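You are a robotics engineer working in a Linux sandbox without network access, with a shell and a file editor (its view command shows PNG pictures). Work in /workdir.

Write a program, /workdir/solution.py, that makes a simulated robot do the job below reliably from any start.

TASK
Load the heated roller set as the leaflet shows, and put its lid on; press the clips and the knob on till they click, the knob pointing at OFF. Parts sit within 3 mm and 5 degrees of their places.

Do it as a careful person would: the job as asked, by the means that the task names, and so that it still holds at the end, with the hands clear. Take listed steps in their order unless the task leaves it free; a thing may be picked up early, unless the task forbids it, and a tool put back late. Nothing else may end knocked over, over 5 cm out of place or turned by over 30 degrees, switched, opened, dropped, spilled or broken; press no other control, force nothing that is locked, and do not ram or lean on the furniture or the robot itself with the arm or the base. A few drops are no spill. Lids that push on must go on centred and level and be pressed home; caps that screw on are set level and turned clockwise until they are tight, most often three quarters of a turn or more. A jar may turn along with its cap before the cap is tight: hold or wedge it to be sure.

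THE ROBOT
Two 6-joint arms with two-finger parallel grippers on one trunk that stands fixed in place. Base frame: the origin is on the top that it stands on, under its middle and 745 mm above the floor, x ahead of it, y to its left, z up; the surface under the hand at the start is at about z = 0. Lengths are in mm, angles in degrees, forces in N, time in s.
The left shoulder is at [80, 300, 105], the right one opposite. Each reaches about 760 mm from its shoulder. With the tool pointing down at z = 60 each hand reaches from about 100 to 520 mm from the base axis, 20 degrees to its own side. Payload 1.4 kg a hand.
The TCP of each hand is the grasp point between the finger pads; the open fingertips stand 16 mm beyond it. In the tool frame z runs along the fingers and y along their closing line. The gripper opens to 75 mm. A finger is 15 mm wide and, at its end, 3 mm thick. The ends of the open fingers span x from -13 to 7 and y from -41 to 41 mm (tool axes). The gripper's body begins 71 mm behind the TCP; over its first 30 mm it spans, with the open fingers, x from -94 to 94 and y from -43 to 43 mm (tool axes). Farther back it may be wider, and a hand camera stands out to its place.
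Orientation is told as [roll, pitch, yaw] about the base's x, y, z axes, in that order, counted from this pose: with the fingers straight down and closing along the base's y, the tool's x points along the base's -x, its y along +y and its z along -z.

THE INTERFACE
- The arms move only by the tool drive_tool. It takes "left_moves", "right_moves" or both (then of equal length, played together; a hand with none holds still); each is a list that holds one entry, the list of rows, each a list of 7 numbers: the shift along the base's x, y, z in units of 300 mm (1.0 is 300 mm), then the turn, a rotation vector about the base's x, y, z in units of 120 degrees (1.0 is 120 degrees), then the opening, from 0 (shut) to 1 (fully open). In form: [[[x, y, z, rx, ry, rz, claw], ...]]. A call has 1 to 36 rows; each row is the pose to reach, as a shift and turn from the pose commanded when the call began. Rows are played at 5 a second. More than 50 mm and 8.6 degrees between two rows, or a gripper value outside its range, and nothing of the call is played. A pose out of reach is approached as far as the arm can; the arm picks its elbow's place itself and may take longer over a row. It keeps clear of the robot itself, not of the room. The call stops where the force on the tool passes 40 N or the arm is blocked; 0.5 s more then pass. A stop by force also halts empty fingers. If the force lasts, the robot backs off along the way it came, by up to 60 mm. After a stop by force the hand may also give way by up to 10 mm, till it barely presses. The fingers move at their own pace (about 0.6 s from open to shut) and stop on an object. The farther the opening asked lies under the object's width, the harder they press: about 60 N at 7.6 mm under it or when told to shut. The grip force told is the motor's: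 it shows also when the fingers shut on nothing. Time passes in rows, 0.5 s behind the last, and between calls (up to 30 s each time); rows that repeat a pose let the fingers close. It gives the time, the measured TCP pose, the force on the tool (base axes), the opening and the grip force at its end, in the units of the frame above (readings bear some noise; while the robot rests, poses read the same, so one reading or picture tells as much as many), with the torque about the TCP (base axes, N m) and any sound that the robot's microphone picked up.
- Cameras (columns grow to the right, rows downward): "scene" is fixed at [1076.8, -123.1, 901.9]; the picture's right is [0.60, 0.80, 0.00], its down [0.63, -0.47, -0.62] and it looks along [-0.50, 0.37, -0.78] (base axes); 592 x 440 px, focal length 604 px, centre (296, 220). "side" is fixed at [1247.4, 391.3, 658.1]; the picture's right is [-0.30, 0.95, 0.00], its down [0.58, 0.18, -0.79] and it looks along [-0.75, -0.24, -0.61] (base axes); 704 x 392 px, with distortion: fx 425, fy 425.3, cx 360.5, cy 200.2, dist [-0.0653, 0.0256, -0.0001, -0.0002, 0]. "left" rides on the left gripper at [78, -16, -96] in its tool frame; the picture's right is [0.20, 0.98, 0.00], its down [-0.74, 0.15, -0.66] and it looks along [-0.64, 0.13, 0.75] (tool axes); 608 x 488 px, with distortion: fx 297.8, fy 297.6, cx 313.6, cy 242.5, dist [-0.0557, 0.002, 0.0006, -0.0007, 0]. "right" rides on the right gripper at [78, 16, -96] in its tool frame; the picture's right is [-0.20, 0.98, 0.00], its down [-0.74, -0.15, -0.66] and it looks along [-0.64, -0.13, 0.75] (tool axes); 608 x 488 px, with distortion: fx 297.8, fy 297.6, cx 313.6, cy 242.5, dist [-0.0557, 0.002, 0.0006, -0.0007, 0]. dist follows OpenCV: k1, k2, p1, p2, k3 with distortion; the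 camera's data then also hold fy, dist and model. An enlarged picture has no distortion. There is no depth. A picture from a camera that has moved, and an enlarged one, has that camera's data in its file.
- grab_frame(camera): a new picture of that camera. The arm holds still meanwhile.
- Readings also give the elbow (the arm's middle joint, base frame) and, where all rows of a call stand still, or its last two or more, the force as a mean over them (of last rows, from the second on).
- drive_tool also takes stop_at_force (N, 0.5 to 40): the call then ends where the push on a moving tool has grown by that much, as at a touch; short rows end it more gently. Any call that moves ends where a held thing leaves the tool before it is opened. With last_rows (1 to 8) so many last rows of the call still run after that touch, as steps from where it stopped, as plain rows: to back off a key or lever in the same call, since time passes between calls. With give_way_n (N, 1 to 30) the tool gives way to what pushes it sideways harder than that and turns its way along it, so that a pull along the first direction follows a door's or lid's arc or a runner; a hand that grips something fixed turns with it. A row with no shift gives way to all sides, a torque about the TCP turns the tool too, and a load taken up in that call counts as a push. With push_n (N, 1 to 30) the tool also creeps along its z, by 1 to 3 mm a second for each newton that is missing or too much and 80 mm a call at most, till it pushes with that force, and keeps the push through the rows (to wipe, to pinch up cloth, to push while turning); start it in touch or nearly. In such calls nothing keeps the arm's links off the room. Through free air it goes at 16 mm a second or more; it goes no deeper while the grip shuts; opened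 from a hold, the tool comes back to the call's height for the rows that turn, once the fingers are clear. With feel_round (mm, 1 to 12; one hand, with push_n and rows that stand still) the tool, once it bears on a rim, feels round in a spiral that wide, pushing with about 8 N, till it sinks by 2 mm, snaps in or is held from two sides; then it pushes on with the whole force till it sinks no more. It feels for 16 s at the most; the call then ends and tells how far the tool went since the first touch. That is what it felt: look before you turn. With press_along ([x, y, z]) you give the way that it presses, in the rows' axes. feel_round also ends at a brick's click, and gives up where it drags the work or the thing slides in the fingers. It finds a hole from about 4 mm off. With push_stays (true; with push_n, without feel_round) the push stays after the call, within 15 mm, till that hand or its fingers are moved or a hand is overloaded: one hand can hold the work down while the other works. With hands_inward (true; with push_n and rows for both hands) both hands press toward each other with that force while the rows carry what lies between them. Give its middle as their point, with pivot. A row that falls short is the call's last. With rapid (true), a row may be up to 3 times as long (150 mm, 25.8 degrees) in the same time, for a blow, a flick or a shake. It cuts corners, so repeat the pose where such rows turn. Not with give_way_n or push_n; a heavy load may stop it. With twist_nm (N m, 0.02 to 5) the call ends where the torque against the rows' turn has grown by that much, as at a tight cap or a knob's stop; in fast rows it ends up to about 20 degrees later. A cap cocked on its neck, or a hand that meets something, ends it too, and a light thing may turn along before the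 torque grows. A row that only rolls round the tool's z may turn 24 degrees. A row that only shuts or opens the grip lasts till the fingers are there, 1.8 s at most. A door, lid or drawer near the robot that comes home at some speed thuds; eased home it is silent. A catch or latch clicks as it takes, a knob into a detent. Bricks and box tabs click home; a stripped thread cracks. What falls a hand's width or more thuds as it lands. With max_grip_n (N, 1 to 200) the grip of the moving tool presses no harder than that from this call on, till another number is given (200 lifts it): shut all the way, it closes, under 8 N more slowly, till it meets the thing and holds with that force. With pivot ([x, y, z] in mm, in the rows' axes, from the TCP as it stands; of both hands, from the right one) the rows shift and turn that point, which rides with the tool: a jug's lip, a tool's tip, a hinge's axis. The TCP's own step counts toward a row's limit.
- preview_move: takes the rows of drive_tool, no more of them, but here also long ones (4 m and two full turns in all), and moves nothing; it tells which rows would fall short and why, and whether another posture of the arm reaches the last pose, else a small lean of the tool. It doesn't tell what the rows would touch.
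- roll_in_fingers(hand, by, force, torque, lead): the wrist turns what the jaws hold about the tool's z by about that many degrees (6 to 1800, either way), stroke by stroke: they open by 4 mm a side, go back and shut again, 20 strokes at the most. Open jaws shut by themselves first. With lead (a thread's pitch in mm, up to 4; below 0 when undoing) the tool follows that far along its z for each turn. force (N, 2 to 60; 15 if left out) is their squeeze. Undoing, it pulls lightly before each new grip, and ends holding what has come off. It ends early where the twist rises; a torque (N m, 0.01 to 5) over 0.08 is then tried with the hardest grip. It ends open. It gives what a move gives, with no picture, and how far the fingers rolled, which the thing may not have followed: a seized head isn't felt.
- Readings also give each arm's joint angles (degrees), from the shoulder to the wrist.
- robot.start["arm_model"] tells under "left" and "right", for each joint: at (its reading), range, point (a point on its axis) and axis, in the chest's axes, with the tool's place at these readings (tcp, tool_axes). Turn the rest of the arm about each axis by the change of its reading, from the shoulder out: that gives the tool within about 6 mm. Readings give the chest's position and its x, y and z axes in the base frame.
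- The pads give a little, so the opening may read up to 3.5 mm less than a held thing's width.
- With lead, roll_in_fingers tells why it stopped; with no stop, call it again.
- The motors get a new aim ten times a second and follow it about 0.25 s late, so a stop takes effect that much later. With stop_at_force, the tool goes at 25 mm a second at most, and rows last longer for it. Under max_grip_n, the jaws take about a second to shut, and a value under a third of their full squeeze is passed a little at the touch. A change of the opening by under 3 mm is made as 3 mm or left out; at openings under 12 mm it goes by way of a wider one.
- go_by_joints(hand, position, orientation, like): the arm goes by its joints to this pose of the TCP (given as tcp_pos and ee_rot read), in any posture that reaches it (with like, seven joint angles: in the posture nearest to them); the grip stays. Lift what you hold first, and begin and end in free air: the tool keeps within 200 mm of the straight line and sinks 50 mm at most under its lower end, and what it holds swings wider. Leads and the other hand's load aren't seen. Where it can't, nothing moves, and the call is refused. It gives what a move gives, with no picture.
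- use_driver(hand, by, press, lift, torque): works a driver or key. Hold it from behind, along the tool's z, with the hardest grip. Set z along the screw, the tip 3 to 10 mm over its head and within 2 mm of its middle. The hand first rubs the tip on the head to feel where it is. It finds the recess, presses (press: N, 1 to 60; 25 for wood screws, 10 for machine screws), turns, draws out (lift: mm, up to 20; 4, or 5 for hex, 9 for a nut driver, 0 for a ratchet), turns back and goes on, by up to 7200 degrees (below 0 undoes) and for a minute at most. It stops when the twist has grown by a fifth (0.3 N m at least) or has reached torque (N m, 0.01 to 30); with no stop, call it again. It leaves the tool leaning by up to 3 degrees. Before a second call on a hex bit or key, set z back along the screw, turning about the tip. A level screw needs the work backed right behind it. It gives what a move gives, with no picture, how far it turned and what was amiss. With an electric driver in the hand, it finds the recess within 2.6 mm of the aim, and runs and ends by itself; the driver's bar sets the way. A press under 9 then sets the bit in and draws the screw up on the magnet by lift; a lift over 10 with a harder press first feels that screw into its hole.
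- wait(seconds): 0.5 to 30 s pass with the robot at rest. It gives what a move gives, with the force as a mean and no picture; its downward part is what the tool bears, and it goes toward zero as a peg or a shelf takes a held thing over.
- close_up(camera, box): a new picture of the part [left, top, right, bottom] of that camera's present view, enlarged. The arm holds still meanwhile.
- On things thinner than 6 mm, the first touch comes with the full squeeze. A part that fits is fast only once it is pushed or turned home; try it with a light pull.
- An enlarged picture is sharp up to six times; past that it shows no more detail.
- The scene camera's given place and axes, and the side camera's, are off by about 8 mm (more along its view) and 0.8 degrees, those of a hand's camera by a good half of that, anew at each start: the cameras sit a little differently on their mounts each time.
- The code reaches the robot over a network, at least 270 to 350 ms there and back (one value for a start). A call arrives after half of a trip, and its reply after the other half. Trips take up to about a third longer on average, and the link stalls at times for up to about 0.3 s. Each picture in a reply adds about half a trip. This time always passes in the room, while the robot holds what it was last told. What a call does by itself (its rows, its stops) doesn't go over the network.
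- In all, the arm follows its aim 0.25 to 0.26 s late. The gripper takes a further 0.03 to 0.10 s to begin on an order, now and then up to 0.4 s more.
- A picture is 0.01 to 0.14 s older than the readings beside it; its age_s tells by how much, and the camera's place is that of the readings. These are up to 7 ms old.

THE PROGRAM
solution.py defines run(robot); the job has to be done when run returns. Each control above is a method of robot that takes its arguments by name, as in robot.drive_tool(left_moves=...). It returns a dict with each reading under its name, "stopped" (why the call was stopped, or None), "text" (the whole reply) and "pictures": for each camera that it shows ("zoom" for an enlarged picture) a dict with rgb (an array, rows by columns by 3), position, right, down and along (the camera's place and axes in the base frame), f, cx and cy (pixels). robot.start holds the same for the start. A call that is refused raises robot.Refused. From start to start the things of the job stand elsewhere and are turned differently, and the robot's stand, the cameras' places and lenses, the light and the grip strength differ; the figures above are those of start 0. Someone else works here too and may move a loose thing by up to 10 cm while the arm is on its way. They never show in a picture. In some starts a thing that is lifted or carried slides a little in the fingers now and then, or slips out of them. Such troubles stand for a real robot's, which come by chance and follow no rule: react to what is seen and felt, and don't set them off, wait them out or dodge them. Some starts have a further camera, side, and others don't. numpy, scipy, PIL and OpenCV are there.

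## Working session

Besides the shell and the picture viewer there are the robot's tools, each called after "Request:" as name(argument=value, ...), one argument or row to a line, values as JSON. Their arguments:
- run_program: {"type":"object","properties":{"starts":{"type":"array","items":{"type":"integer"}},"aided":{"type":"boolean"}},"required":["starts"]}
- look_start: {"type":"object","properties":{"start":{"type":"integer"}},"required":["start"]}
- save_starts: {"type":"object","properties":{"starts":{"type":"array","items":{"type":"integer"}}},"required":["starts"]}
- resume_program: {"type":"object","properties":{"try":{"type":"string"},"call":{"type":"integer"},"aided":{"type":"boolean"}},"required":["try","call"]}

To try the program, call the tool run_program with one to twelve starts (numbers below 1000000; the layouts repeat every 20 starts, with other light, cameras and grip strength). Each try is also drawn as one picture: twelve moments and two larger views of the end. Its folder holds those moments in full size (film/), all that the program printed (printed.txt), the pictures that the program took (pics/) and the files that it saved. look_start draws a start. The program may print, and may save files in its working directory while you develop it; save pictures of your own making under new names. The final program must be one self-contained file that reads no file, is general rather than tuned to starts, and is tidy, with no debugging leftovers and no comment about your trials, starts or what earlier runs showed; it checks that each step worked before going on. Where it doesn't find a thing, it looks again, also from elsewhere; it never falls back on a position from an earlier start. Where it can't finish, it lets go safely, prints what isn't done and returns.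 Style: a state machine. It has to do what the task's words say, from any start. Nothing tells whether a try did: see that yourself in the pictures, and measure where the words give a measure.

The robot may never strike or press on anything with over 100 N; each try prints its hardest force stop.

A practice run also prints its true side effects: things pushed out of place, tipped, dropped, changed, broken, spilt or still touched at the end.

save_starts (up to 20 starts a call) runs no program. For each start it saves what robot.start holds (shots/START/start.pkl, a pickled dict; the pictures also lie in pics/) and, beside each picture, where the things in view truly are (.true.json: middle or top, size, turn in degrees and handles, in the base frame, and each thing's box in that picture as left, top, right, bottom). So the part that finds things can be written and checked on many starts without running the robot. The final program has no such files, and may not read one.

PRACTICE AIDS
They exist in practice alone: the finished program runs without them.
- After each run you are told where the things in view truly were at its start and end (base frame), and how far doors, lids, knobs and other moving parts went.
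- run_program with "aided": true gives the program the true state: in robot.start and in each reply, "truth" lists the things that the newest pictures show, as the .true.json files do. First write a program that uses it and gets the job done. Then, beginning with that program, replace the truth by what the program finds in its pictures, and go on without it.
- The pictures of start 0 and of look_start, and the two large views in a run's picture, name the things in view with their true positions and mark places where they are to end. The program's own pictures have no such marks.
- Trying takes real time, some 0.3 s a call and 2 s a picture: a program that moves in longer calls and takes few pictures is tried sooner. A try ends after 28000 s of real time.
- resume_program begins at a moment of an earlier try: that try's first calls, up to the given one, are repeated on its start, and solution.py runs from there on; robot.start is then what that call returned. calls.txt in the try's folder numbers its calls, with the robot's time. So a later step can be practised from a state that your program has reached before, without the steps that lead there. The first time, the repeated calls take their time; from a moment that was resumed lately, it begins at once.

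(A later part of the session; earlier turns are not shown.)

Request:
run_program(
  starts=[28,29,30,31,32,33,34,35,36,37,38,39],
  aided=true,
)

```text
start 28: the program ran to its end; ended at 663 s after 338 calls; force stops 0; side effects: none; picture: runs/025_start28/film.png
truly, at the start (base frame, mm): roller heater middle [547.0, 131.0, 53.0], turned 179.0 degrees; large roller middle [344.0, 274.0, 40.0], turned 179.0 degrees; large roller middle [277.0, 209.0, 40.0], turned 179.0 degrees; large roller middle [210.0, 144.0, 40.0], turned 179.0 degrees; roller lid middle [823.0, 166.0, 57.0], turned -91.0 degrees; large roller middle [341.0, 76.0, 40.0], turned 179.0 degrees; medium roller middle [278.0, 275.0, 40.0], turned 179.0 degrees; medium roller middle [211.0, 210.0, 40.0], turned 179.0 degrees; medium roller middle [342.0, 142.0, 40.0], turned 179.0 degrees; medium roller middle [275.0, 77.0, 40.0], turned 179.0 degrees; small roller middle [212.0, 276.0, 40.0], turned 179.0 degrees; small roller middle [343.0, 208.0, 40.0], turned 179.0 degrees; small roller middle [276.0, 143.0, 40.0], turned 179.0 degrees; small roller middle [209.0, 78.0, 40.0], turned 179.0 degrees; roller clip middle [669.0, 274.0, 27.0], turned -176.0 degrees; roller clip middle [609.0, 275.0, 27.0], turned 171.0 degrees
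truly, at the end (base frame, mm): roller heater middle [527.0, 154.0, 53.0], turned 180.0 degrees; large roller middle [539.0, 102.0, 82.0], turned 156.0 degrees; large roller middle [591.0, 101.0, 82.0], turned 151.0 degrees; large roller middle [643.0, 101.0, 82.0], turned 147.0 degrees; roller lid middle [823.0, 166.0, 57.0], turned -91.0 degrees; large roller middle [487.0, 102.0, 82.0], turned -174.0 degrees; medium roller middle [643.0, 153.0, 82.0], turned 153.0 degrees; medium roller middle [591.0, 153.0, 82.0], turned 168.0 degrees; medium roller middle [539.0, 154.0, 82.0], turned -169.0 degrees; medium roller middle [487.0, 155.0, 82.0], turned -159.0 degrees; small roller middle [488.0, 206.0, 82.0], turned 138.0 degrees; small roller middle [540.0, 206.0, 82.0], turned -165.0 degrees; small roller middle [643.0, 205.0, 82.0], turned -157.0 degrees; small roller middle [591.0, 206.0, 82.0], turned -128.0 degrees; roller clip middle [669.0, 274.0, 27.0], turned -176.0 degrees; roller clip middle [609.0, 275.0, 27.0], turned 171.0 degrees
t 662.5 troubles ["large r: the heater's rings were not se", 'clip: none is within reach', 'clip: none is within reach', 'clip: none is within reach', 'clip: none is within reach', 'clip: none is within reach', 'clip: none is within reach', 'clip: none is within reach', 'clip: none is within reach', 'clip: none is within reach']

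start 29: the program ran to its end; ended at 935 s after 487 calls; force stops 0; side effects: none; picture: runs/025_start29/film.png
truly, at the start (base frame, mm): roller heater middle [544.0, 128.0, 53.0], turned 179.0 degrees; large roller middle [341.0, 272.0, 40.0], turned 179.0 degrees; large roller middle [274.0, 207.0, 40.0], turned 179.0 degrees; large roller middle [207.0, 142.0, 40.0], turned 179.0 degrees; roller lid middle [819.0, 163.0, 57.0], turned -91.0 degrees; large roller middle [337.0, 74.0, 40.0], turned 179.0 degrees; medium roller middle [275.0, 273.0, 40.0], turned 179.0 degrees; medium roller middle [208.0, 208.0, 40.0], turned 179.0 degrees; medium roller middle [339.0, 140.0, 40.0], turned 179.0 degrees; medium roller middle [272.0, 75.0, 40.0], turned 179.0 degrees; small roller middle [209.0, 274.0, 40.0], turned 179.0 degrees; small roller middle [340.0, 206.0, 40.0], turned 179.0 degrees; small roller middle [273.0, 141.0, 40.0], turned 179.0 degrees; small roller middle [206.0, 76.0, 40.0], turned 179.0 degrees; roller clip middle [666.0, 271.0, 27.0], turned -176.0 degrees; roller clip middle [606.0, 272.0, 27.0], turned 171.0 degrees
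truly, at the end (base frame, mm): roller heater middle [523.0, 131.0, 53.0], turned 179.0 degrees; large roller middle [586.0, 78.0, 82.0], turned -107.0 degrees; large roller middle [482.0, 80.0, 82.0], turned 152.0 degrees; large roller middle [638.0, 77.0, 82.0], turned 153.0 degrees; roller lid middle [819.0, 163.0, 57.0], turned -91.0 degrees; large roller middle [534.0, 79.0, 82.0], turned 157.0 degrees; medium roller middle [587.0, 130.0, 82.0], turned 154.0 degrees; medium roller middle [639.0, 128.0, 82.0], turned 144.0 degrees; medium roller middle [482.0, 132.0, 82.0], turned 167.0 degrees; medium roller middle [535.0, 131.0, 82.0], turned -118.0 degrees; small roller middle [484.0, 184.0, 82.0], turned -129.0 degrees; small roller middle [536.0, 182.0, 82.0], turned 173.0 degrees; small roller middle [588.0, 181.0, 82.0], turned -140.0 degrees; small roller middle [640.0, 180.0, 82.0], turned -129.0 degrees; roller clip middle [405.0, 164.0, 69.0], turned -180.0 degrees; roller clip middle [405.0, 130.0, 69.0], turned -180.0 degrees
solution.py:338: RuntimeWarning: Mean of empty slice.
  depth = max((edges[:, :3].mean(0) - self.place) @ self.axes[:, 2], 40)
  ret = um.true_divide(
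             ~~~~~~~~~~~^^^^^^^^^^^^^^^
  File "solution.py", line 292, in sample
    values = cv2.remap(image, grid[..., 0], grid[..., 1], cv2.INTER_LINEAR)
cv2.error: OpenCV(4.12.0) /io/opencv/modules/imgproc/src/imgwarp.cpp:1703: error: (-215:Assertion failed) !_map1.empty() in function 'remap'


t 934.2 troubles ['clip: things are not where they were', 'lid: the arm was stopped: stopped i']

start 30: the program ran to its end; ended at 1376 s after 637 calls; force stops 0; side effects: none; picture: runs/025_start30/film.png
truly, at the start (base frame, mm): roller heater middle [554.0, 125.0, 53.0], turned -179.0 degrees; large roller middle [347.0, 262.0, 40.0], turned -179.0 degrees; large roller middle [282.0, 195.0, 40.0], turned -179.0 degrees; large roller middle [216.0, 128.0, 40.0], turned -179.0 degrees; roller lid middle [828.0, 169.0, 57.0], turned -89.0 degrees; large roller middle [349.0, 64.0, 40.0], turned -179.0 degrees; medium roller middle [281.0, 261.0, 40.0], turned -179.0 degrees; medium roller middle [216.0, 194.0, 40.0], turned -179.0 degrees; medium roller middle [348.0, 130.0, 40.0], turned -179.0 degrees; medium roller middle [283.0, 63.0, 40.0], turned -179.0 degrees; small roller middle [215.0, 260.0, 40.0], turned -179.0 degrees; small roller middle [347.0, 196.0, 40.0], turned -179.0 degrees; small roller middle [282.0, 129.0, 40.0], turned -179.0 degrees; small roller middle [217.0, 62.0, 40.0], turned -179.0 degrees; roller clip middle [671.0, 271.0, 27.0], turned -174.0 degrees; roller clip middle [611.0, 271.0, 27.0], turned 173.0 degrees
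truly, at the end (base frame, mm): roller heater middle [554.0, 125.0, 53.0], turned -179.0 degrees; large roller middle [618.0, 74.0, 82.0], turned -104.0 degrees; large roller middle [514.0, 72.0, 82.0], turned 138.0 degrees; large roller middle [670.0, 75.0, 82.0], turned 178.0 degrees; roller lid middle [828.0, 169.0, 57.0], turned -89.0 degrees; large roller middle [566.0, 73.0, 82.0], turned 129.0 degrees; medium roller middle [566.0, 125.0, 82.0], turned 140.0 degrees; medium roller middle [670.0, 126.0, 82.0], turned 165.0 degrees; medium roller middle [514.0, 125.0, 82.0], turned -179.0 degrees; medium roller middle [617.0, 126.0, 82.0], turned -109.0 degrees; small roller middle [513.0, 176.0, 82.0], turned 139.0 degrees; small roller middle [564.0, 177.0, 82.0], turned 168.0 degrees; small roller middle [617.0, 178.0, 82.0], turned -146.0 degrees; small roller middle [669.0, 178.0, 82.0], turned -135.0 degrees; roller clip middle [436.0, 119.0, 69.0], turned -180.0 degrees; roller clip middle [436.0, 85.0, 69.0], turned -179.0 degrees
t 1375.3 troubles ['small r: it did not go on', 'clip: it is not on its seat', 'clip: none was found', 'clip: none was found', 'clip: none was found', 'clip: none is within reach', 'clip: none was found', 'clip: none was found', 'clip: none was found']

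start 31: the program ran to its end; ended at 971 s after 516 calls; force stops 0; side effects: none; picture: runs/025_start31/film.png
truly, at the start (base frame, mm): roller heater middle [552.0, 132.0, 53.0], turned 178.0 degrees; large roller middle [351.0, 277.0, 40.0], turned 178.0 degrees; large roller middle [283.0, 213.0, 40.0], turned 178.0 degrees; large roller middle [215.0, 149.0, 40.0], turned 178.0 degrees; roller lid middle [828.0, 164.0, 57.0], turned -92.0 degrees; large roller middle [345.0, 79.0, 40.0], turned 178.0 degrees; medium roller middle [285.0, 279.0, 40.0], turned 178.0 degrees; medium roller middle [217.0, 215.0, 40.0], turned 178.0 degrees; medium roller middle [347.0, 145.0, 40.0], turned 178.0 degrees; medium roller middle [279.0, 81.0, 40.0], turned 178.0 degrees; small roller middle [219.0, 280.0, 40.0], turned 178.0 degrees; small roller middle [349.0, 211.0, 40.0], turned 178.0 degrees; small roller middle [281.0, 147.0, 40.0], turned 178.0 degrees; small roller middle [213.0, 83.0, 40.0], turned 178.0 degrees; roller clip middle [676.0, 273.0, 27.0], turned -177.0 degrees; roller clip middle [616.0, 275.0, 27.0], turned 170.0 degrees
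truly, at the end (base frame, mm): roller heater middle [552.0, 132.0, 53.0], turned 178.0 degrees; large roller middle [615.0, 78.0, 82.0], turned -111.0 degrees; large roller middle [511.0, 81.0, 82.0], turned 128.0 degrees; large roller middle [666.0, 77.0, 82.0], turned 171.0 degrees; roller lid middle [828.0, 164.0, 57.0], turned -92.0 degrees; large roller middle [562.0, 79.0, 82.0], turned 125.0 degrees; medium roller middle [615.0, 130.0, 82.0], turned 161.0 degrees; medium roller middle [668.0, 129.0, 82.0], turned 142.0 degrees; medium roller middle [512.0, 132.0, 82.0], turned 168.0 degrees; medium roller middle [564.0, 131.0, 82.0], turned -113.0 degrees; small roller middle [513.0, 184.0, 82.0], turned 145.0 degrees; small roller middle [566.0, 183.0, 82.0], turned 167.0 degrees; small roller middle [617.0, 182.0, 82.0], turned -163.0 degrees; small roller middle [669.0, 181.0, 82.0], turned -152.0 degrees; roller clip middle [435.0, 165.0, 69.0], turned 179.0 degrees; roller clip middle [434.0, 131.0, 69.0], turned 179.0 degrees
t 970.4 troubles ['lid: it is out of reach', 'lid: it is out of reach', 'lid: it is out of reach', 'lid: it is out of reach', 'lid: it is out of reach', 'lid: it is out of reach', 'lid: it is out of reach']

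start 32: the program ran to its end; ended at 808 s after 347 calls; force stops 1, the hardest at 63 N; side effects: none; picture: runs/025_start32/film.png
truly, at the start (base frame, mm): roller heater middle [548.0, 119.0, 53.0], turned -179.0 degrees; large roller middle [341.0, 256.0, 40.0], turned -179.0 degrees; large roller middle [276.0, 190.0, 40.0], turned -179.0 degrees; large roller middle [211.0, 123.0, 40.0], turned -179.0 degrees; roller lid middle [823.0, 162.0, 57.0], turned -89.0 degrees; large roller middle [344.0, 58.0, 40.0], turned -179.0 degrees; medium roller middle [275.0, 256.0, 40.0], turned -179.0 degrees; medium roller middle [210.0, 189.0, 40.0], turned -179.0 degrees; medium roller middle [343.0, 124.0, 40.0], turned -179.0 degrees; medium roller middle [278.0, 58.0, 40.0], turned -179.0 degrees; small roller middle [209.0, 255.0, 40.0], turned -179.0 degrees; small roller middle [342.0, 190.0, 40.0], turned -179.0 degrees; small roller middle [277.0, 124.0, 40.0], turned -179.0 degrees; small roller middle [212.0, 57.0, 40.0], turned -179.0 degrees; roller clip middle [666.0, 265.0, 27.0], turned -174.0 degrees; roller clip middle [606.0, 265.0, 27.0], turned 173.0 degrees
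truly, at the end (base frame, mm): roller heater middle [548.0, 119.0, 53.0], turned -179.0 degrees; large roller middle [613.0, 68.0, 82.0], turned -110.0 degrees; large roller middle [509.0, 67.0, 82.0], turned 145.0 degrees; large roller middle [665.0, 68.0, 82.0], turned 176.0 degrees; roller lid middle [823.0, 162.0, 57.0], turned -89.0 degrees; large roller middle [561.0, 67.0, 82.0], turned 143.0 degrees; medium roller middle [594.0, 164.0, 65.0], turned -172.0 degrees; medium roller middle [664.0, 120.0, 82.0], turned 172.0 degrees; medium roller middle [352.0, 83.0, 23.0], turned -168.0 degrees; medium roller middle [544.0, 154.0, 65.0], turned -103.0 degrees; small roller middle [209.0, 255.0, 40.0], turned -177.0 degrees; small roller middle [342.0, 190.0, 40.0], turned -179.0 degrees; small roller middle [277.0, 124.0, 40.0], turned -179.0 degrees; small roller middle [212.0, 57.0, 40.0], turned -179.0 degrees; roller clip middle [666.0, 265.0, 27.0], turned -174.0 degrees; roller clip middle [606.0, 265.0, 27.0], turned 173.0 degrees
t 808.0 troubles ['medium : the fingers did not close on i', 'medium : it is not on its seat', 'medium : the fingers did not close on i', 'medium : the arm was stopped: stopped i', 'medium : it is not on its seat', 'medium : things are not where they were', 'medium : none was found', 'medium : none was found']

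start 33: the program ran to its end; ended at 668 s after 312 calls; force stops 0; side effects: hr clip2 on the floor; hr clip3 on the floor; picture: runs/025_start33/film.png
truly, at the start (base frame, mm): roller heater middle [550.0, 142.0, 53.0], turned 180.0 degrees; large roller middle [345.0, 282.0, 40.0], turned -180.0 degrees; large roller middle [279.0, 216.0, 40.0], turned 180.0 degrees; large roller middle [213.0, 150.0, 40.0], turned 180.0 degrees; roller lid middle [825.0, 182.0, 57.0], turned -90.0 degrees; large roller middle [345.0, 84.0, 40.0], turned 180.0 degrees; medium roller middle [279.0, 282.0, 40.0], turned -180.0 degrees; medium roller middle [213.0, 216.0, 40.0], turned 180.0 degrees; medium roller middle [345.0, 150.0, 40.0], turned 180.0 degrees; medium roller middle [279.0, 84.0, 40.0], turned 180.0 degrees; small roller middle [213.0, 282.0, 40.0], turned -180.0 degrees; small roller middle [345.0, 216.0, 40.0], turned 180.0 degrees; small roller middle [279.0, 150.0, 40.0], turned 180.0 degrees; small roller middle [213.0, 84.0, 40.0], turned 180.0 degrees; roller clip middle [670.0, 287.0, 27.0], turned -175.0 degrees; roller clip middle [610.0, 287.0, 27.0], turned 172.0 degrees
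truly, at the end (base frame, mm): roller heater middle [583.0, 227.0, 53.0], turned 143.0 degrees; large roller middle [602.0, 147.0, 82.0], turned -112.0 degrees; large roller middle [561.0, 178.0, 82.0], turned 124.0 degrees; large roller middle [644.0, 116.0, 82.0], turned 133.0 degrees; roller lid middle [844.0, 180.0, 57.0], turned -93.0 degrees; large roller middle [520.0, 210.0, 82.0], turned 95.0 degrees; medium roller middle [634.0, 188.0, 82.0], turned 121.0 degrees; medium roller middle [675.0, 157.0, 82.0], turned 102.0 degrees; medium roller middle [606.0, 204.0, 82.0], turned -147.0 degrees; medium roller middle [574.0, 243.0, 82.0], turned -153.0 degrees; small roller middle [213.0, 282.0, 40.0], turned -180.0 degrees; small roller middle [345.0, 216.0, 40.0], turned 180.0 degrees; small roller middle [279.0, 150.0, 40.0], turned 180.0 degrees; small roller middle [213.0, 84.0, 40.0], turned 180.0 degrees; roller clip middle [677.0, 296.0, 27.0], turned -175.0 degrees; roller clip middle [635.0, 322.0, 27.0], turned 143.0 degrees
t 667.0 troubles ['medium : it is not between the fingers ', 'medium : it is not on its seat', 'medium : it is not on its seat', 'medium : none was found', 'medium : none was found', 'medium : none was found', 'medium : none was found']

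start 34: the program ran to its end; ended at 317 s after 160 calls; force stops 0; side effects: none; picture: runs/025_start34/film.png
truly, at the start (base frame, mm): roller heater middle [550.0, 142.0, 53.0], turned 180.0 degrees; large roller middle [345.0, 282.0, 40.0], turned -180.0 degrees; large roller middle [279.0, 216.0, 40.0], turned 180.0 degrees; large roller middle [213.0, 150.0, 40.0], turned 180.0 degrees; roller lid middle [825.0, 182.0, 57.0], turned -90.0 degrees; large roller middle [345.0, 84.0, 40.0], turned 180.0 degrees; medium roller middle [279.0, 282.0, 40.0], turned -180.0 degrees; medium roller middle [213.0, 216.0, 40.0], turned 180.0 degrees; medium roller middle [345.0, 150.0, 40.0], turned 180.0 degrees; medium roller middle [279.0, 84.0, 40.0], turned 180.0 degrees; small roller middle [213.0, 282.0, 40.0], turned -180.0 degrees; small roller middle [345.0, 216.0, 40.0], turned 180.0 degrees; small roller middle [279.0, 150.0, 40.0], turned 180.0 degrees; small roller middle [213.0, 84.0, 40.0], turned 180.0 degrees; roller clip middle [670.0, 287.0, 27.0], turned -175.0 degrees; roller clip middle [610.0, 287.0, 27.0], turned 172.0 degrees
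truly, at the end (base frame, mm): roller heater middle [550.0, 142.0, 53.0], turned -180.0 degrees; large roller middle [614.0, 90.0, 82.0], turned -103.0 degrees; large roller middle [509.0, 90.0, 82.0], turned 141.0 degrees; large roller middle [666.0, 90.0, 82.0], turned 171.0 degrees; roller lid middle [825.0, 182.0, 57.0], turned -90.0 degrees; large roller middle [561.0, 90.0, 82.0], turned 142.0 degrees; medium roller middle [279.0, 282.0, 40.0], turned -180.0 degrees; medium roller middle [226.0, 50.0, 40.0], turned 111.0 degrees; medium roller middle [345.0, 150.0, 40.0], turned 180.0 degrees; medium roller middle [279.0, 84.0, 40.0], turned 180.0 degrees; small roller middle [213.0, 282.0, 40.0], turned -180.0 degrees; small roller middle [345.0, 216.0, 40.0], turned 180.0 degrees; small roller middle [279.0, 150.0, 40.0], turned 180.0 degrees; small roller middle [213.0, 84.0, 40.0], turned 180.0 degrees; roller clip middle [670.0, 287.0, 27.0], turned -175.0 degrees; roller clip middle [610.0, 287.0, 27.0], turned 172.0 degrees
t 316.7 troubles ['medium : things are not where they were', 'medium : row 1 steps farther than a row', 'medium : row 1 steps farther than a row', 'medium : row 1 steps farther than a row', 'medium : row 1 steps farther than a row', 'medium : row 1 steps farther than a row', 'medium : row 1 steps farther than a row']

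start 35: the program ran to its end; ended at 1183 s after 550 calls; force stops 1, the hardest at 40 N; side effects: none; picture: runs/025_start35/film.png
truly, at the start (base frame, mm): roller heater middle [550.0, 142.0, 53.0], turned 180.0 degrees; large roller middle [345.0, 282.0, 40.0], turned -180.0 degrees; large roller middle [279.0, 216.0, 40.0], turned 180.0 degrees; large roller middle [213.0, 150.0, 40.0], turned 180.0 degrees; roller lid middle [825.0, 182.0, 57.0], turned -90.0 degrees; large roller middle [345.0, 84.0, 40.0], turned 180.0 degrees; medium roller middle [279.0, 282.0, 40.0], turned -180.0 degrees; medium roller middle [213.0, 216.0, 40.0], turned 180.0 degrees; medium roller middle [345.0, 150.0, 40.0], turned 180.0 degrees; medium roller middle [279.0, 84.0, 40.0], turned 180.0 degrees; small roller middle [213.0, 282.0, 40.0], turned -180.0 degrees; small roller middle [345.0, 216.0, 40.0], turned 180.0 degrees; small roller middle [279.0, 150.0, 40.0], turned 180.0 degrees; small roller middle [213.0, 84.0, 40.0], turned 180.0 degrees; roller clip middle [670.0, 287.0, 27.0], turned -175.0 degrees; roller clip middle [610.0, 287.0, 27.0], turned 172.0 degrees
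truly, at the end (base frame, mm): roller heater middle [516.0, 144.0, 53.0], turned -180.0 degrees; large roller middle [580.0, 93.0, 82.0], turned -111.0 degrees; large roller middle [476.0, 92.0, 82.0], turned 78.0 degrees; large roller middle [632.0, 93.0, 82.0], turned 170.0 degrees; roller lid middle [825.0, 182.0, 57.0], turned -90.0 degrees; large roller middle [529.0, 93.0, 82.0], turned 146.0 degrees; medium roller middle [528.0, 144.0, 82.0], turned 140.0 degrees; medium roller middle [632.0, 145.0, 82.0], turned 148.0 degrees; medium roller middle [476.0, 144.0, 82.0], turned 169.0 degrees; medium roller middle [580.0, 145.0, 82.0], turned -121.0 degrees; small roller middle [476.0, 196.0, 82.0], turned 143.0 degrees; small roller middle [528.0, 196.0, 82.0], turned -170.0 degrees; small roller middle [580.0, 196.0, 82.0], turned -169.0 degrees; small roller middle [632.0, 196.0, 82.0], turned 39.0 degrees; roller clip middle [398.0, 174.0, 69.0], turned -180.0 degrees; roller clip middle [398.0, 140.0, 69.0], turned -179.0 degrees
t 1182.4 troubles ['lid: the arm was stopped: stopped i', 'lid: things are not where they were', 'lid: none was found', 'lid: things are not where they were', 'lid: none was found', 'lid: things are not where they were', 'lid: none was found']

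start 36: the program ran to its end; ended at 1249 s after 629 calls; force stops 0; side effects: hr clip1 is still touched; picture: runs/025_start36/film.png
truly, at the start (base frame, mm): roller heater middle [550.0, 142.0, 53.0], turned 180.0 degrees; large roller middle [345.0, 282.0, 40.0], turned -180.0 degrees; large roller middle [279.0, 216.0, 40.0], turned 180.0 degrees; large roller middle [213.0, 150.0, 40.0], turned 180.0 degrees; roller lid middle [825.0, 182.0, 57.0], turned -90.0 degrees; large roller middle [345.0, 84.0, 40.0], turned 180.0 degrees; medium roller middle [279.0, 282.0, 40.0], turned -180.0 degrees; medium roller middle [213.0, 216.0, 40.0], turned 180.0 degrees; medium roller middle [345.0, 150.0, 40.0], turned 180.0 degrees; medium roller middle [279.0, 84.0, 40.0], turned 180.0 degrees; small roller middle [213.0, 282.0, 40.0], turned -180.0 degrees; small roller middle [345.0, 216.0, 40.0], turned 180.0 degrees; small roller middle [279.0, 150.0, 40.0], turned 180.0 degrees; small roller middle [213.0, 84.0, 40.0], turned 180.0 degrees; roller clip middle [670.0, 287.0, 27.0], turned -175.0 degrees; roller clip middle [610.0, 287.0, 27.0], turned 172.0 degrees
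truly, at the end (base frame, mm): roller heater middle [552.0, 144.0, 53.0], turned 179.0 degrees; large roller middle [615.0, 91.0, 82.0], turned -103.0 degrees; large roller middle [512.0, 92.0, 82.0], turned -129.0 degrees; large roller middle [667.0, 91.0, 82.0], turned 173.0 degrees; roller lid middle [825.0, 182.0, 57.0], turned -90.0 degrees; large roller middle [563.0, 91.0, 82.0], turned 156.0 degrees; medium roller middle [616.0, 143.0, 82.0], turned 150.0 degrees; medium roller middle [667.0, 142.0, 82.0], turned 172.0 degrees; medium roller middle [512.0, 144.0, 82.0], turned 174.0 degrees; medium roller middle [564.0, 143.0, 82.0], turned -130.0 degrees; small roller middle [512.0, 196.0, 82.0], turned 145.0 degrees; small roller middle [668.0, 194.0, 82.0], turned 177.0 degrees; small roller middle [616.0, 195.0, 82.0], turned -164.0 degrees; small roller middle [565.0, 195.0, 82.0], turned -143.0 degrees; roller clip middle [670.0, 287.0, 27.0], turned -175.0 degrees; roller clip middle [353.0, 107.0, 115.0], turned -180.0 degrees
t 1247.9 troubles ['large r: the arm was stopped: stopped i', 'clip: it did not click', 'clip: it did not go on', 'clip: it did not go on', 'clip: it did not go on', 'clip: it did not go on', 'clip: it did not go on', 'clip: it is not between the fingers ']

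start 37: the program ran to its end; ended at 1332 s after 699 calls; force stops 0; side effects: hr lid is still touched; picture: runs/025_start37/film.png
truly, at the start (base frame, mm): roller heater middle [550.0, 142.0, 53.0], turned 180.0 degrees; large roller middle [345.0, 282.0, 40.0], turned -180.0 degrees; large roller middle [279.0, 216.0, 40.0], turned 180.0 degrees; large roller middle [213.0, 150.0, 40.0], turned 180.0 degrees; roller lid middle [825.0, 182.0, 57.0], turned -90.0 degrees; large roller middle [345.0, 84.0, 40.0], turned 180.0 degrees; medium roller middle [279.0, 282.0, 40.0], turned -180.0 degrees; medium roller middle [213.0, 216.0, 40.0], turned 180.0 degrees; medium roller middle [345.0, 150.0, 40.0], turned 180.0 degrees; medium roller middle [279.0, 84.0, 40.0], turned 180.0 degrees; small roller middle [213.0, 282.0, 40.0], turned -180.0 degrees; small roller middle [345.0, 216.0, 40.0], turned 180.0 degrees; small roller middle [279.0, 150.0, 40.0], turned 180.0 degrees; small roller middle [213.0, 84.0, 40.0], turned 180.0 degrees; roller clip middle [670.0, 287.0, 27.0], turned -175.0 degrees; roller clip middle [610.0, 287.0, 27.0], turned 172.0 degrees
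truly, at the end (base frame, mm): roller heater middle [508.0, 145.0, 53.0], turned 180.0 degrees; large roller middle [520.0, 93.0, 82.0], turned -171.0 degrees; large roller middle [468.0, 94.0, 82.0], turned 143.0 degrees; large roller middle [624.0, 93.0, 82.0], turned 167.0 degrees; roller lid middle [544.0, 152.0, 167.0], turned 177.0 degrees; large roller middle [573.0, 93.0, 82.0], turned 156.0 degrees; medium roller middle [625.0, 145.0, 82.0], turned 155.0 degrees; medium roller middle [573.0, 145.0, 82.0], turned 153.0 degrees; medium roller middle [469.0, 146.0, 82.0], turned -169.0 degrees; medium roller middle [521.0, 145.0, 82.0], turned -112.0 degrees; small roller middle [469.0, 197.0, 82.0], turned 146.0 degrees; small roller middle [521.0, 197.0, 82.0], turned -152.0 degrees; small roller middle [573.0, 197.0, 82.0], turned -155.0 degrees; small roller middle [625.0, 196.0, 82.0], turned -139.0 degrees; roller clip middle [390.0, 176.0, 69.0], turned 180.0 degrees; roller clip middle [390.0, 142.0, 69.0], turned 180.0 degrees
t 1332.3 troubles ['lid: the arm was stopped: stopped i', 'lid: the fingers did not close on i', 'lid: the fingers did not close on i', 'lid: it did not go on', 'lid: it did not go on', 'lid: it did not go on', 'lid: it did not go on']

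start 38: the program ran to its end; ended at 652 s after 314 calls; force stops 0; side effects: none; picture: runs/025_start38/film.png
truly, at the start (base frame, mm): roller heater middle [550.0, 142.0, 53.0], turned 180.0 degrees; large roller middle [345.0, 282.0, 40.0], turned -180.0 degrees; large roller middle [279.0, 216.0, 40.0], turned 180.0 degrees; large roller middle [213.0, 150.0, 40.0], turned 180.0 degrees; roller lid middle [825.0, 182.0, 57.0], turned -90.0 degrees; large roller middle [345.0, 84.0, 40.0], turned 180.0 degrees; medium roller middle [279.0, 282.0, 40.0], turned -180.0 degrees; medium roller middle [213.0, 216.0, 40.0], turned 180.0 degrees; medium roller middle [345.0, 150.0, 40.0], turned 180.0 degrees; medium roller middle [279.0, 84.0, 40.0], turned 180.0 degrees; small roller middle [213.0, 282.0, 40.0], turned -180.0 degrees; small roller middle [345.0, 216.0, 40.0], turned 180.0 degrees; small roller middle [279.0, 150.0, 40.0], turned 180.0 degrees; small roller middle [213.0, 84.0, 40.0], turned 180.0 degrees; roller clip middle [670.0, 287.0, 27.0], turned -175.0 degrees; roller clip middle [610.0, 287.0, 27.0], turned 172.0 degrees
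truly, at the end (base frame, mm): roller heater middle [550.0, 142.0, 53.0], turned -180.0 degrees; large roller middle [510.0, 90.0, 82.0], turned 149.0 degrees; large roller middle [614.0, 90.0, 82.0], turned 150.0 degrees; large roller middle [665.0, 90.0, 82.0], turned 170.0 degrees; roller lid middle [825.0, 182.0, 57.0], turned -90.0 degrees; large roller middle [562.0, 90.0, 82.0], turned 148.0 degrees; medium roller middle [562.0, 142.0, 82.0], turned 153.0 degrees; medium roller middle [666.0, 142.0, 82.0], turned 149.0 degrees; medium roller middle [510.0, 142.0, 82.0], turned -163.0 degrees; medium roller middle [614.0, 142.0, 82.0], turned -120.0 degrees; small roller middle [213.0, 282.0, 40.0], turned -180.0 degrees; small roller middle [345.0, 216.0, 40.0], turned 180.0 degrees; small roller middle [279.0, 150.0, 40.0], turned 180.0 degrees; small roller middle [213.0, 84.0, 40.0], turned 180.0 degrees; roller clip middle [670.0, 287.0, 27.0], turned -175.0 degrees; roller clip middle [610.0, 287.0, 27.0], turned 172.0 degrees
t 651.4 troubles ['medium : it is not on its seat', 'medium : none was found', 'medium : none was found', 'medium : none was found', 'medium : none was found', 'medium : none was found', 'medium : none was found']

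start 39: the program ran to its end; ended at 1534 s after 799 calls; force stops 0; side effects: hr lid is still touched; picture: runs/025_start39/film.png
truly, at the start (base frame, mm): roller heater middle [550.0, 142.0, 53.0], turned 180.0 degrees; large roller middle [345.0, 282.0, 40.0], turned -180.0 degrees; large roller middle [279.0, 216.0, 40.0], turned 180.0 degrees; large roller middle [213.0, 150.0, 40.0], turned 180.0 degrees; roller lid middle [825.0, 182.0, 57.0], turned -90.0 degrees; large roller middle [345.0, 84.0, 40.0], turned 180.0 degrees; medium roller middle [279.0, 282.0, 40.0], turned -180.0 degrees; medium roller middle [213.0, 216.0, 40.0], turned 180.0 degrees; medium roller middle [345.0, 150.0, 40.0], turned 180.0 degrees; medium roller middle [279.0, 84.0, 40.0], turned 180.0 degrees; small roller middle [213.0, 282.0, 40.0], turned -180.0 degrees; small roller middle [345.0, 216.0, 40.0], turned 180.0 degrees; small roller middle [279.0, 150.0, 40.0], turned 180.0 degrees; small roller middle [213.0, 84.0, 40.0], turned 180.0 degrees; roller clip middle [670.0, 287.0, 27.0], turned -175.0 degrees; roller clip middle [610.0, 287.0, 27.0], turned 172.0 degrees
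truly, at the end (base frame, mm): roller heater middle [520.0, 145.0, 53.0], turned 180.0 degrees; large roller middle [584.0, 93.0, 82.0], turned -118.0 degrees; large roller middle [479.0, 94.0, 82.0], turned 145.0 degrees; large roller middle [635.0, 93.0, 82.0], turned 163.0 degrees; roller lid middle [556.0, 154.0, 171.0], turned 178.0 degrees; large roller middle [532.0, 93.0, 82.0], turned 141.0 degrees; medium roller middle [584.0, 144.0, 82.0], turned 166.0 degrees; medium roller middle [636.0, 144.0, 82.0], turned 150.0 degrees; medium roller middle [532.0, 145.0, 82.0], turned -119.0 degrees; medium roller middle [479.0, 145.0, 82.0], turned -164.0 degrees; small roller middle [481.0, 197.0, 82.0], turned 157.0 degrees; small roller middle [532.0, 196.0, 82.0], turned -169.0 degrees; small roller middle [584.0, 196.0, 82.0], turned -151.0 degrees; small roller middle [636.0, 196.0, 82.0], turned -146.0 degrees; roller clip middle [402.0, 176.0, 69.0], turned -179.0 degrees; roller clip middle [402.0, 142.0, 69.0], turned -180.0 degrees
t 1533.5 troubles ['large r: things are not where they were', 'lid: things are not where they were', 'lid: it did not go on', 'lid: it did not go on', 'lid: it did not go on', 'lid: it did not go on', 'lid: it did not go on', 'lid: it did not go on']
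```

```bash
cd /workdir
cp -r /tmp/src_025 /workdir/src_025; for s in 28 29 30 31 32 33 34 35 36 37 38 39; do echo == $s; grep -E "STOPPED|SOUND" runs/025_start$s/trace.txt | cut -c1-170 | sort -k3 | awk '{k=$3 $4 $5 $6; if(k==p && $3=="snap") {n++} else print; p=k}'; done; ls -la runs/025_start28 | head -12
```

```text
== 28
SOUND 308 snap
== 29
SOUND 328 snap
STOPPED 478 stopped in row 7 (left hand): the arm was blocked; the commanded pose is now the measured one
== 30
SOUND 449 snap
== 31
SOUND 345 snap
STOPPED 459 stopped in row 3 (left hand): the arm was blocked; the commanded pose is now the measured one
== 32
STOPPED 244 stopped in row 10 (left hand): the force on the tool passed its limit at 63 N (the readings are from after the stop); the commanded pose is now the measured o
== 33
SOUND 299 thud, thud
== 34
== 35
SOUND 309 snap
STOPPED 461 stopped in row 7 (left hand): the force on the tool passed its limit at 40 N (the readings are from after the stop); the commanded pose is now the measured on
== 36
SOUND 554 pop
SOUND 596 pop, pop
SOUND 323 snap
STOPPED 359 stopped in row 4 (left hand): the arm was blocked (hand on something outside); the commanded pose is now the measured one
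STOPPED 77 stopped in row 6 (left hand): the held thing left the tool; the commanded pose is now the measured one
== 37
SOUND 308 snap
STOPPED 458 stopped in row 6 (left hand): the arm was blocked; the commanded pose is now the measured one
== 38
== 39
SOUND 327 snap
total 16388
drwxr-xr-x  4 agent agent     4096 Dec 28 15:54 .
drwxr-xr-x 54 agent agent     4096 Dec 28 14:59 ..
-rw-r--r--  1 agent agent     7435 Jan  1  1970 calls.txt
drwxr-xr-x  2 agent agent     4096 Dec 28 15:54 film
-rw-r--r--  1 agent agent  1421805 Jan  1  1970 film.png
-rw-r--r--  1 agent agent  2191918 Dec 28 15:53 log.pkl
drwxr-xr-x  2 agent agent    12288 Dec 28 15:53 pics
-rw-r--r--  1 agent agent      331 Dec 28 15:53 printed.txt
-rw-r--r--  1 agent agent    85889 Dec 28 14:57 solution.py
-rw-r--r--  1 agent agent 13020794 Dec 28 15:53 states.pkl
-rw-r--r--  1 agent agent    16138 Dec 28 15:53 trace.txt
```

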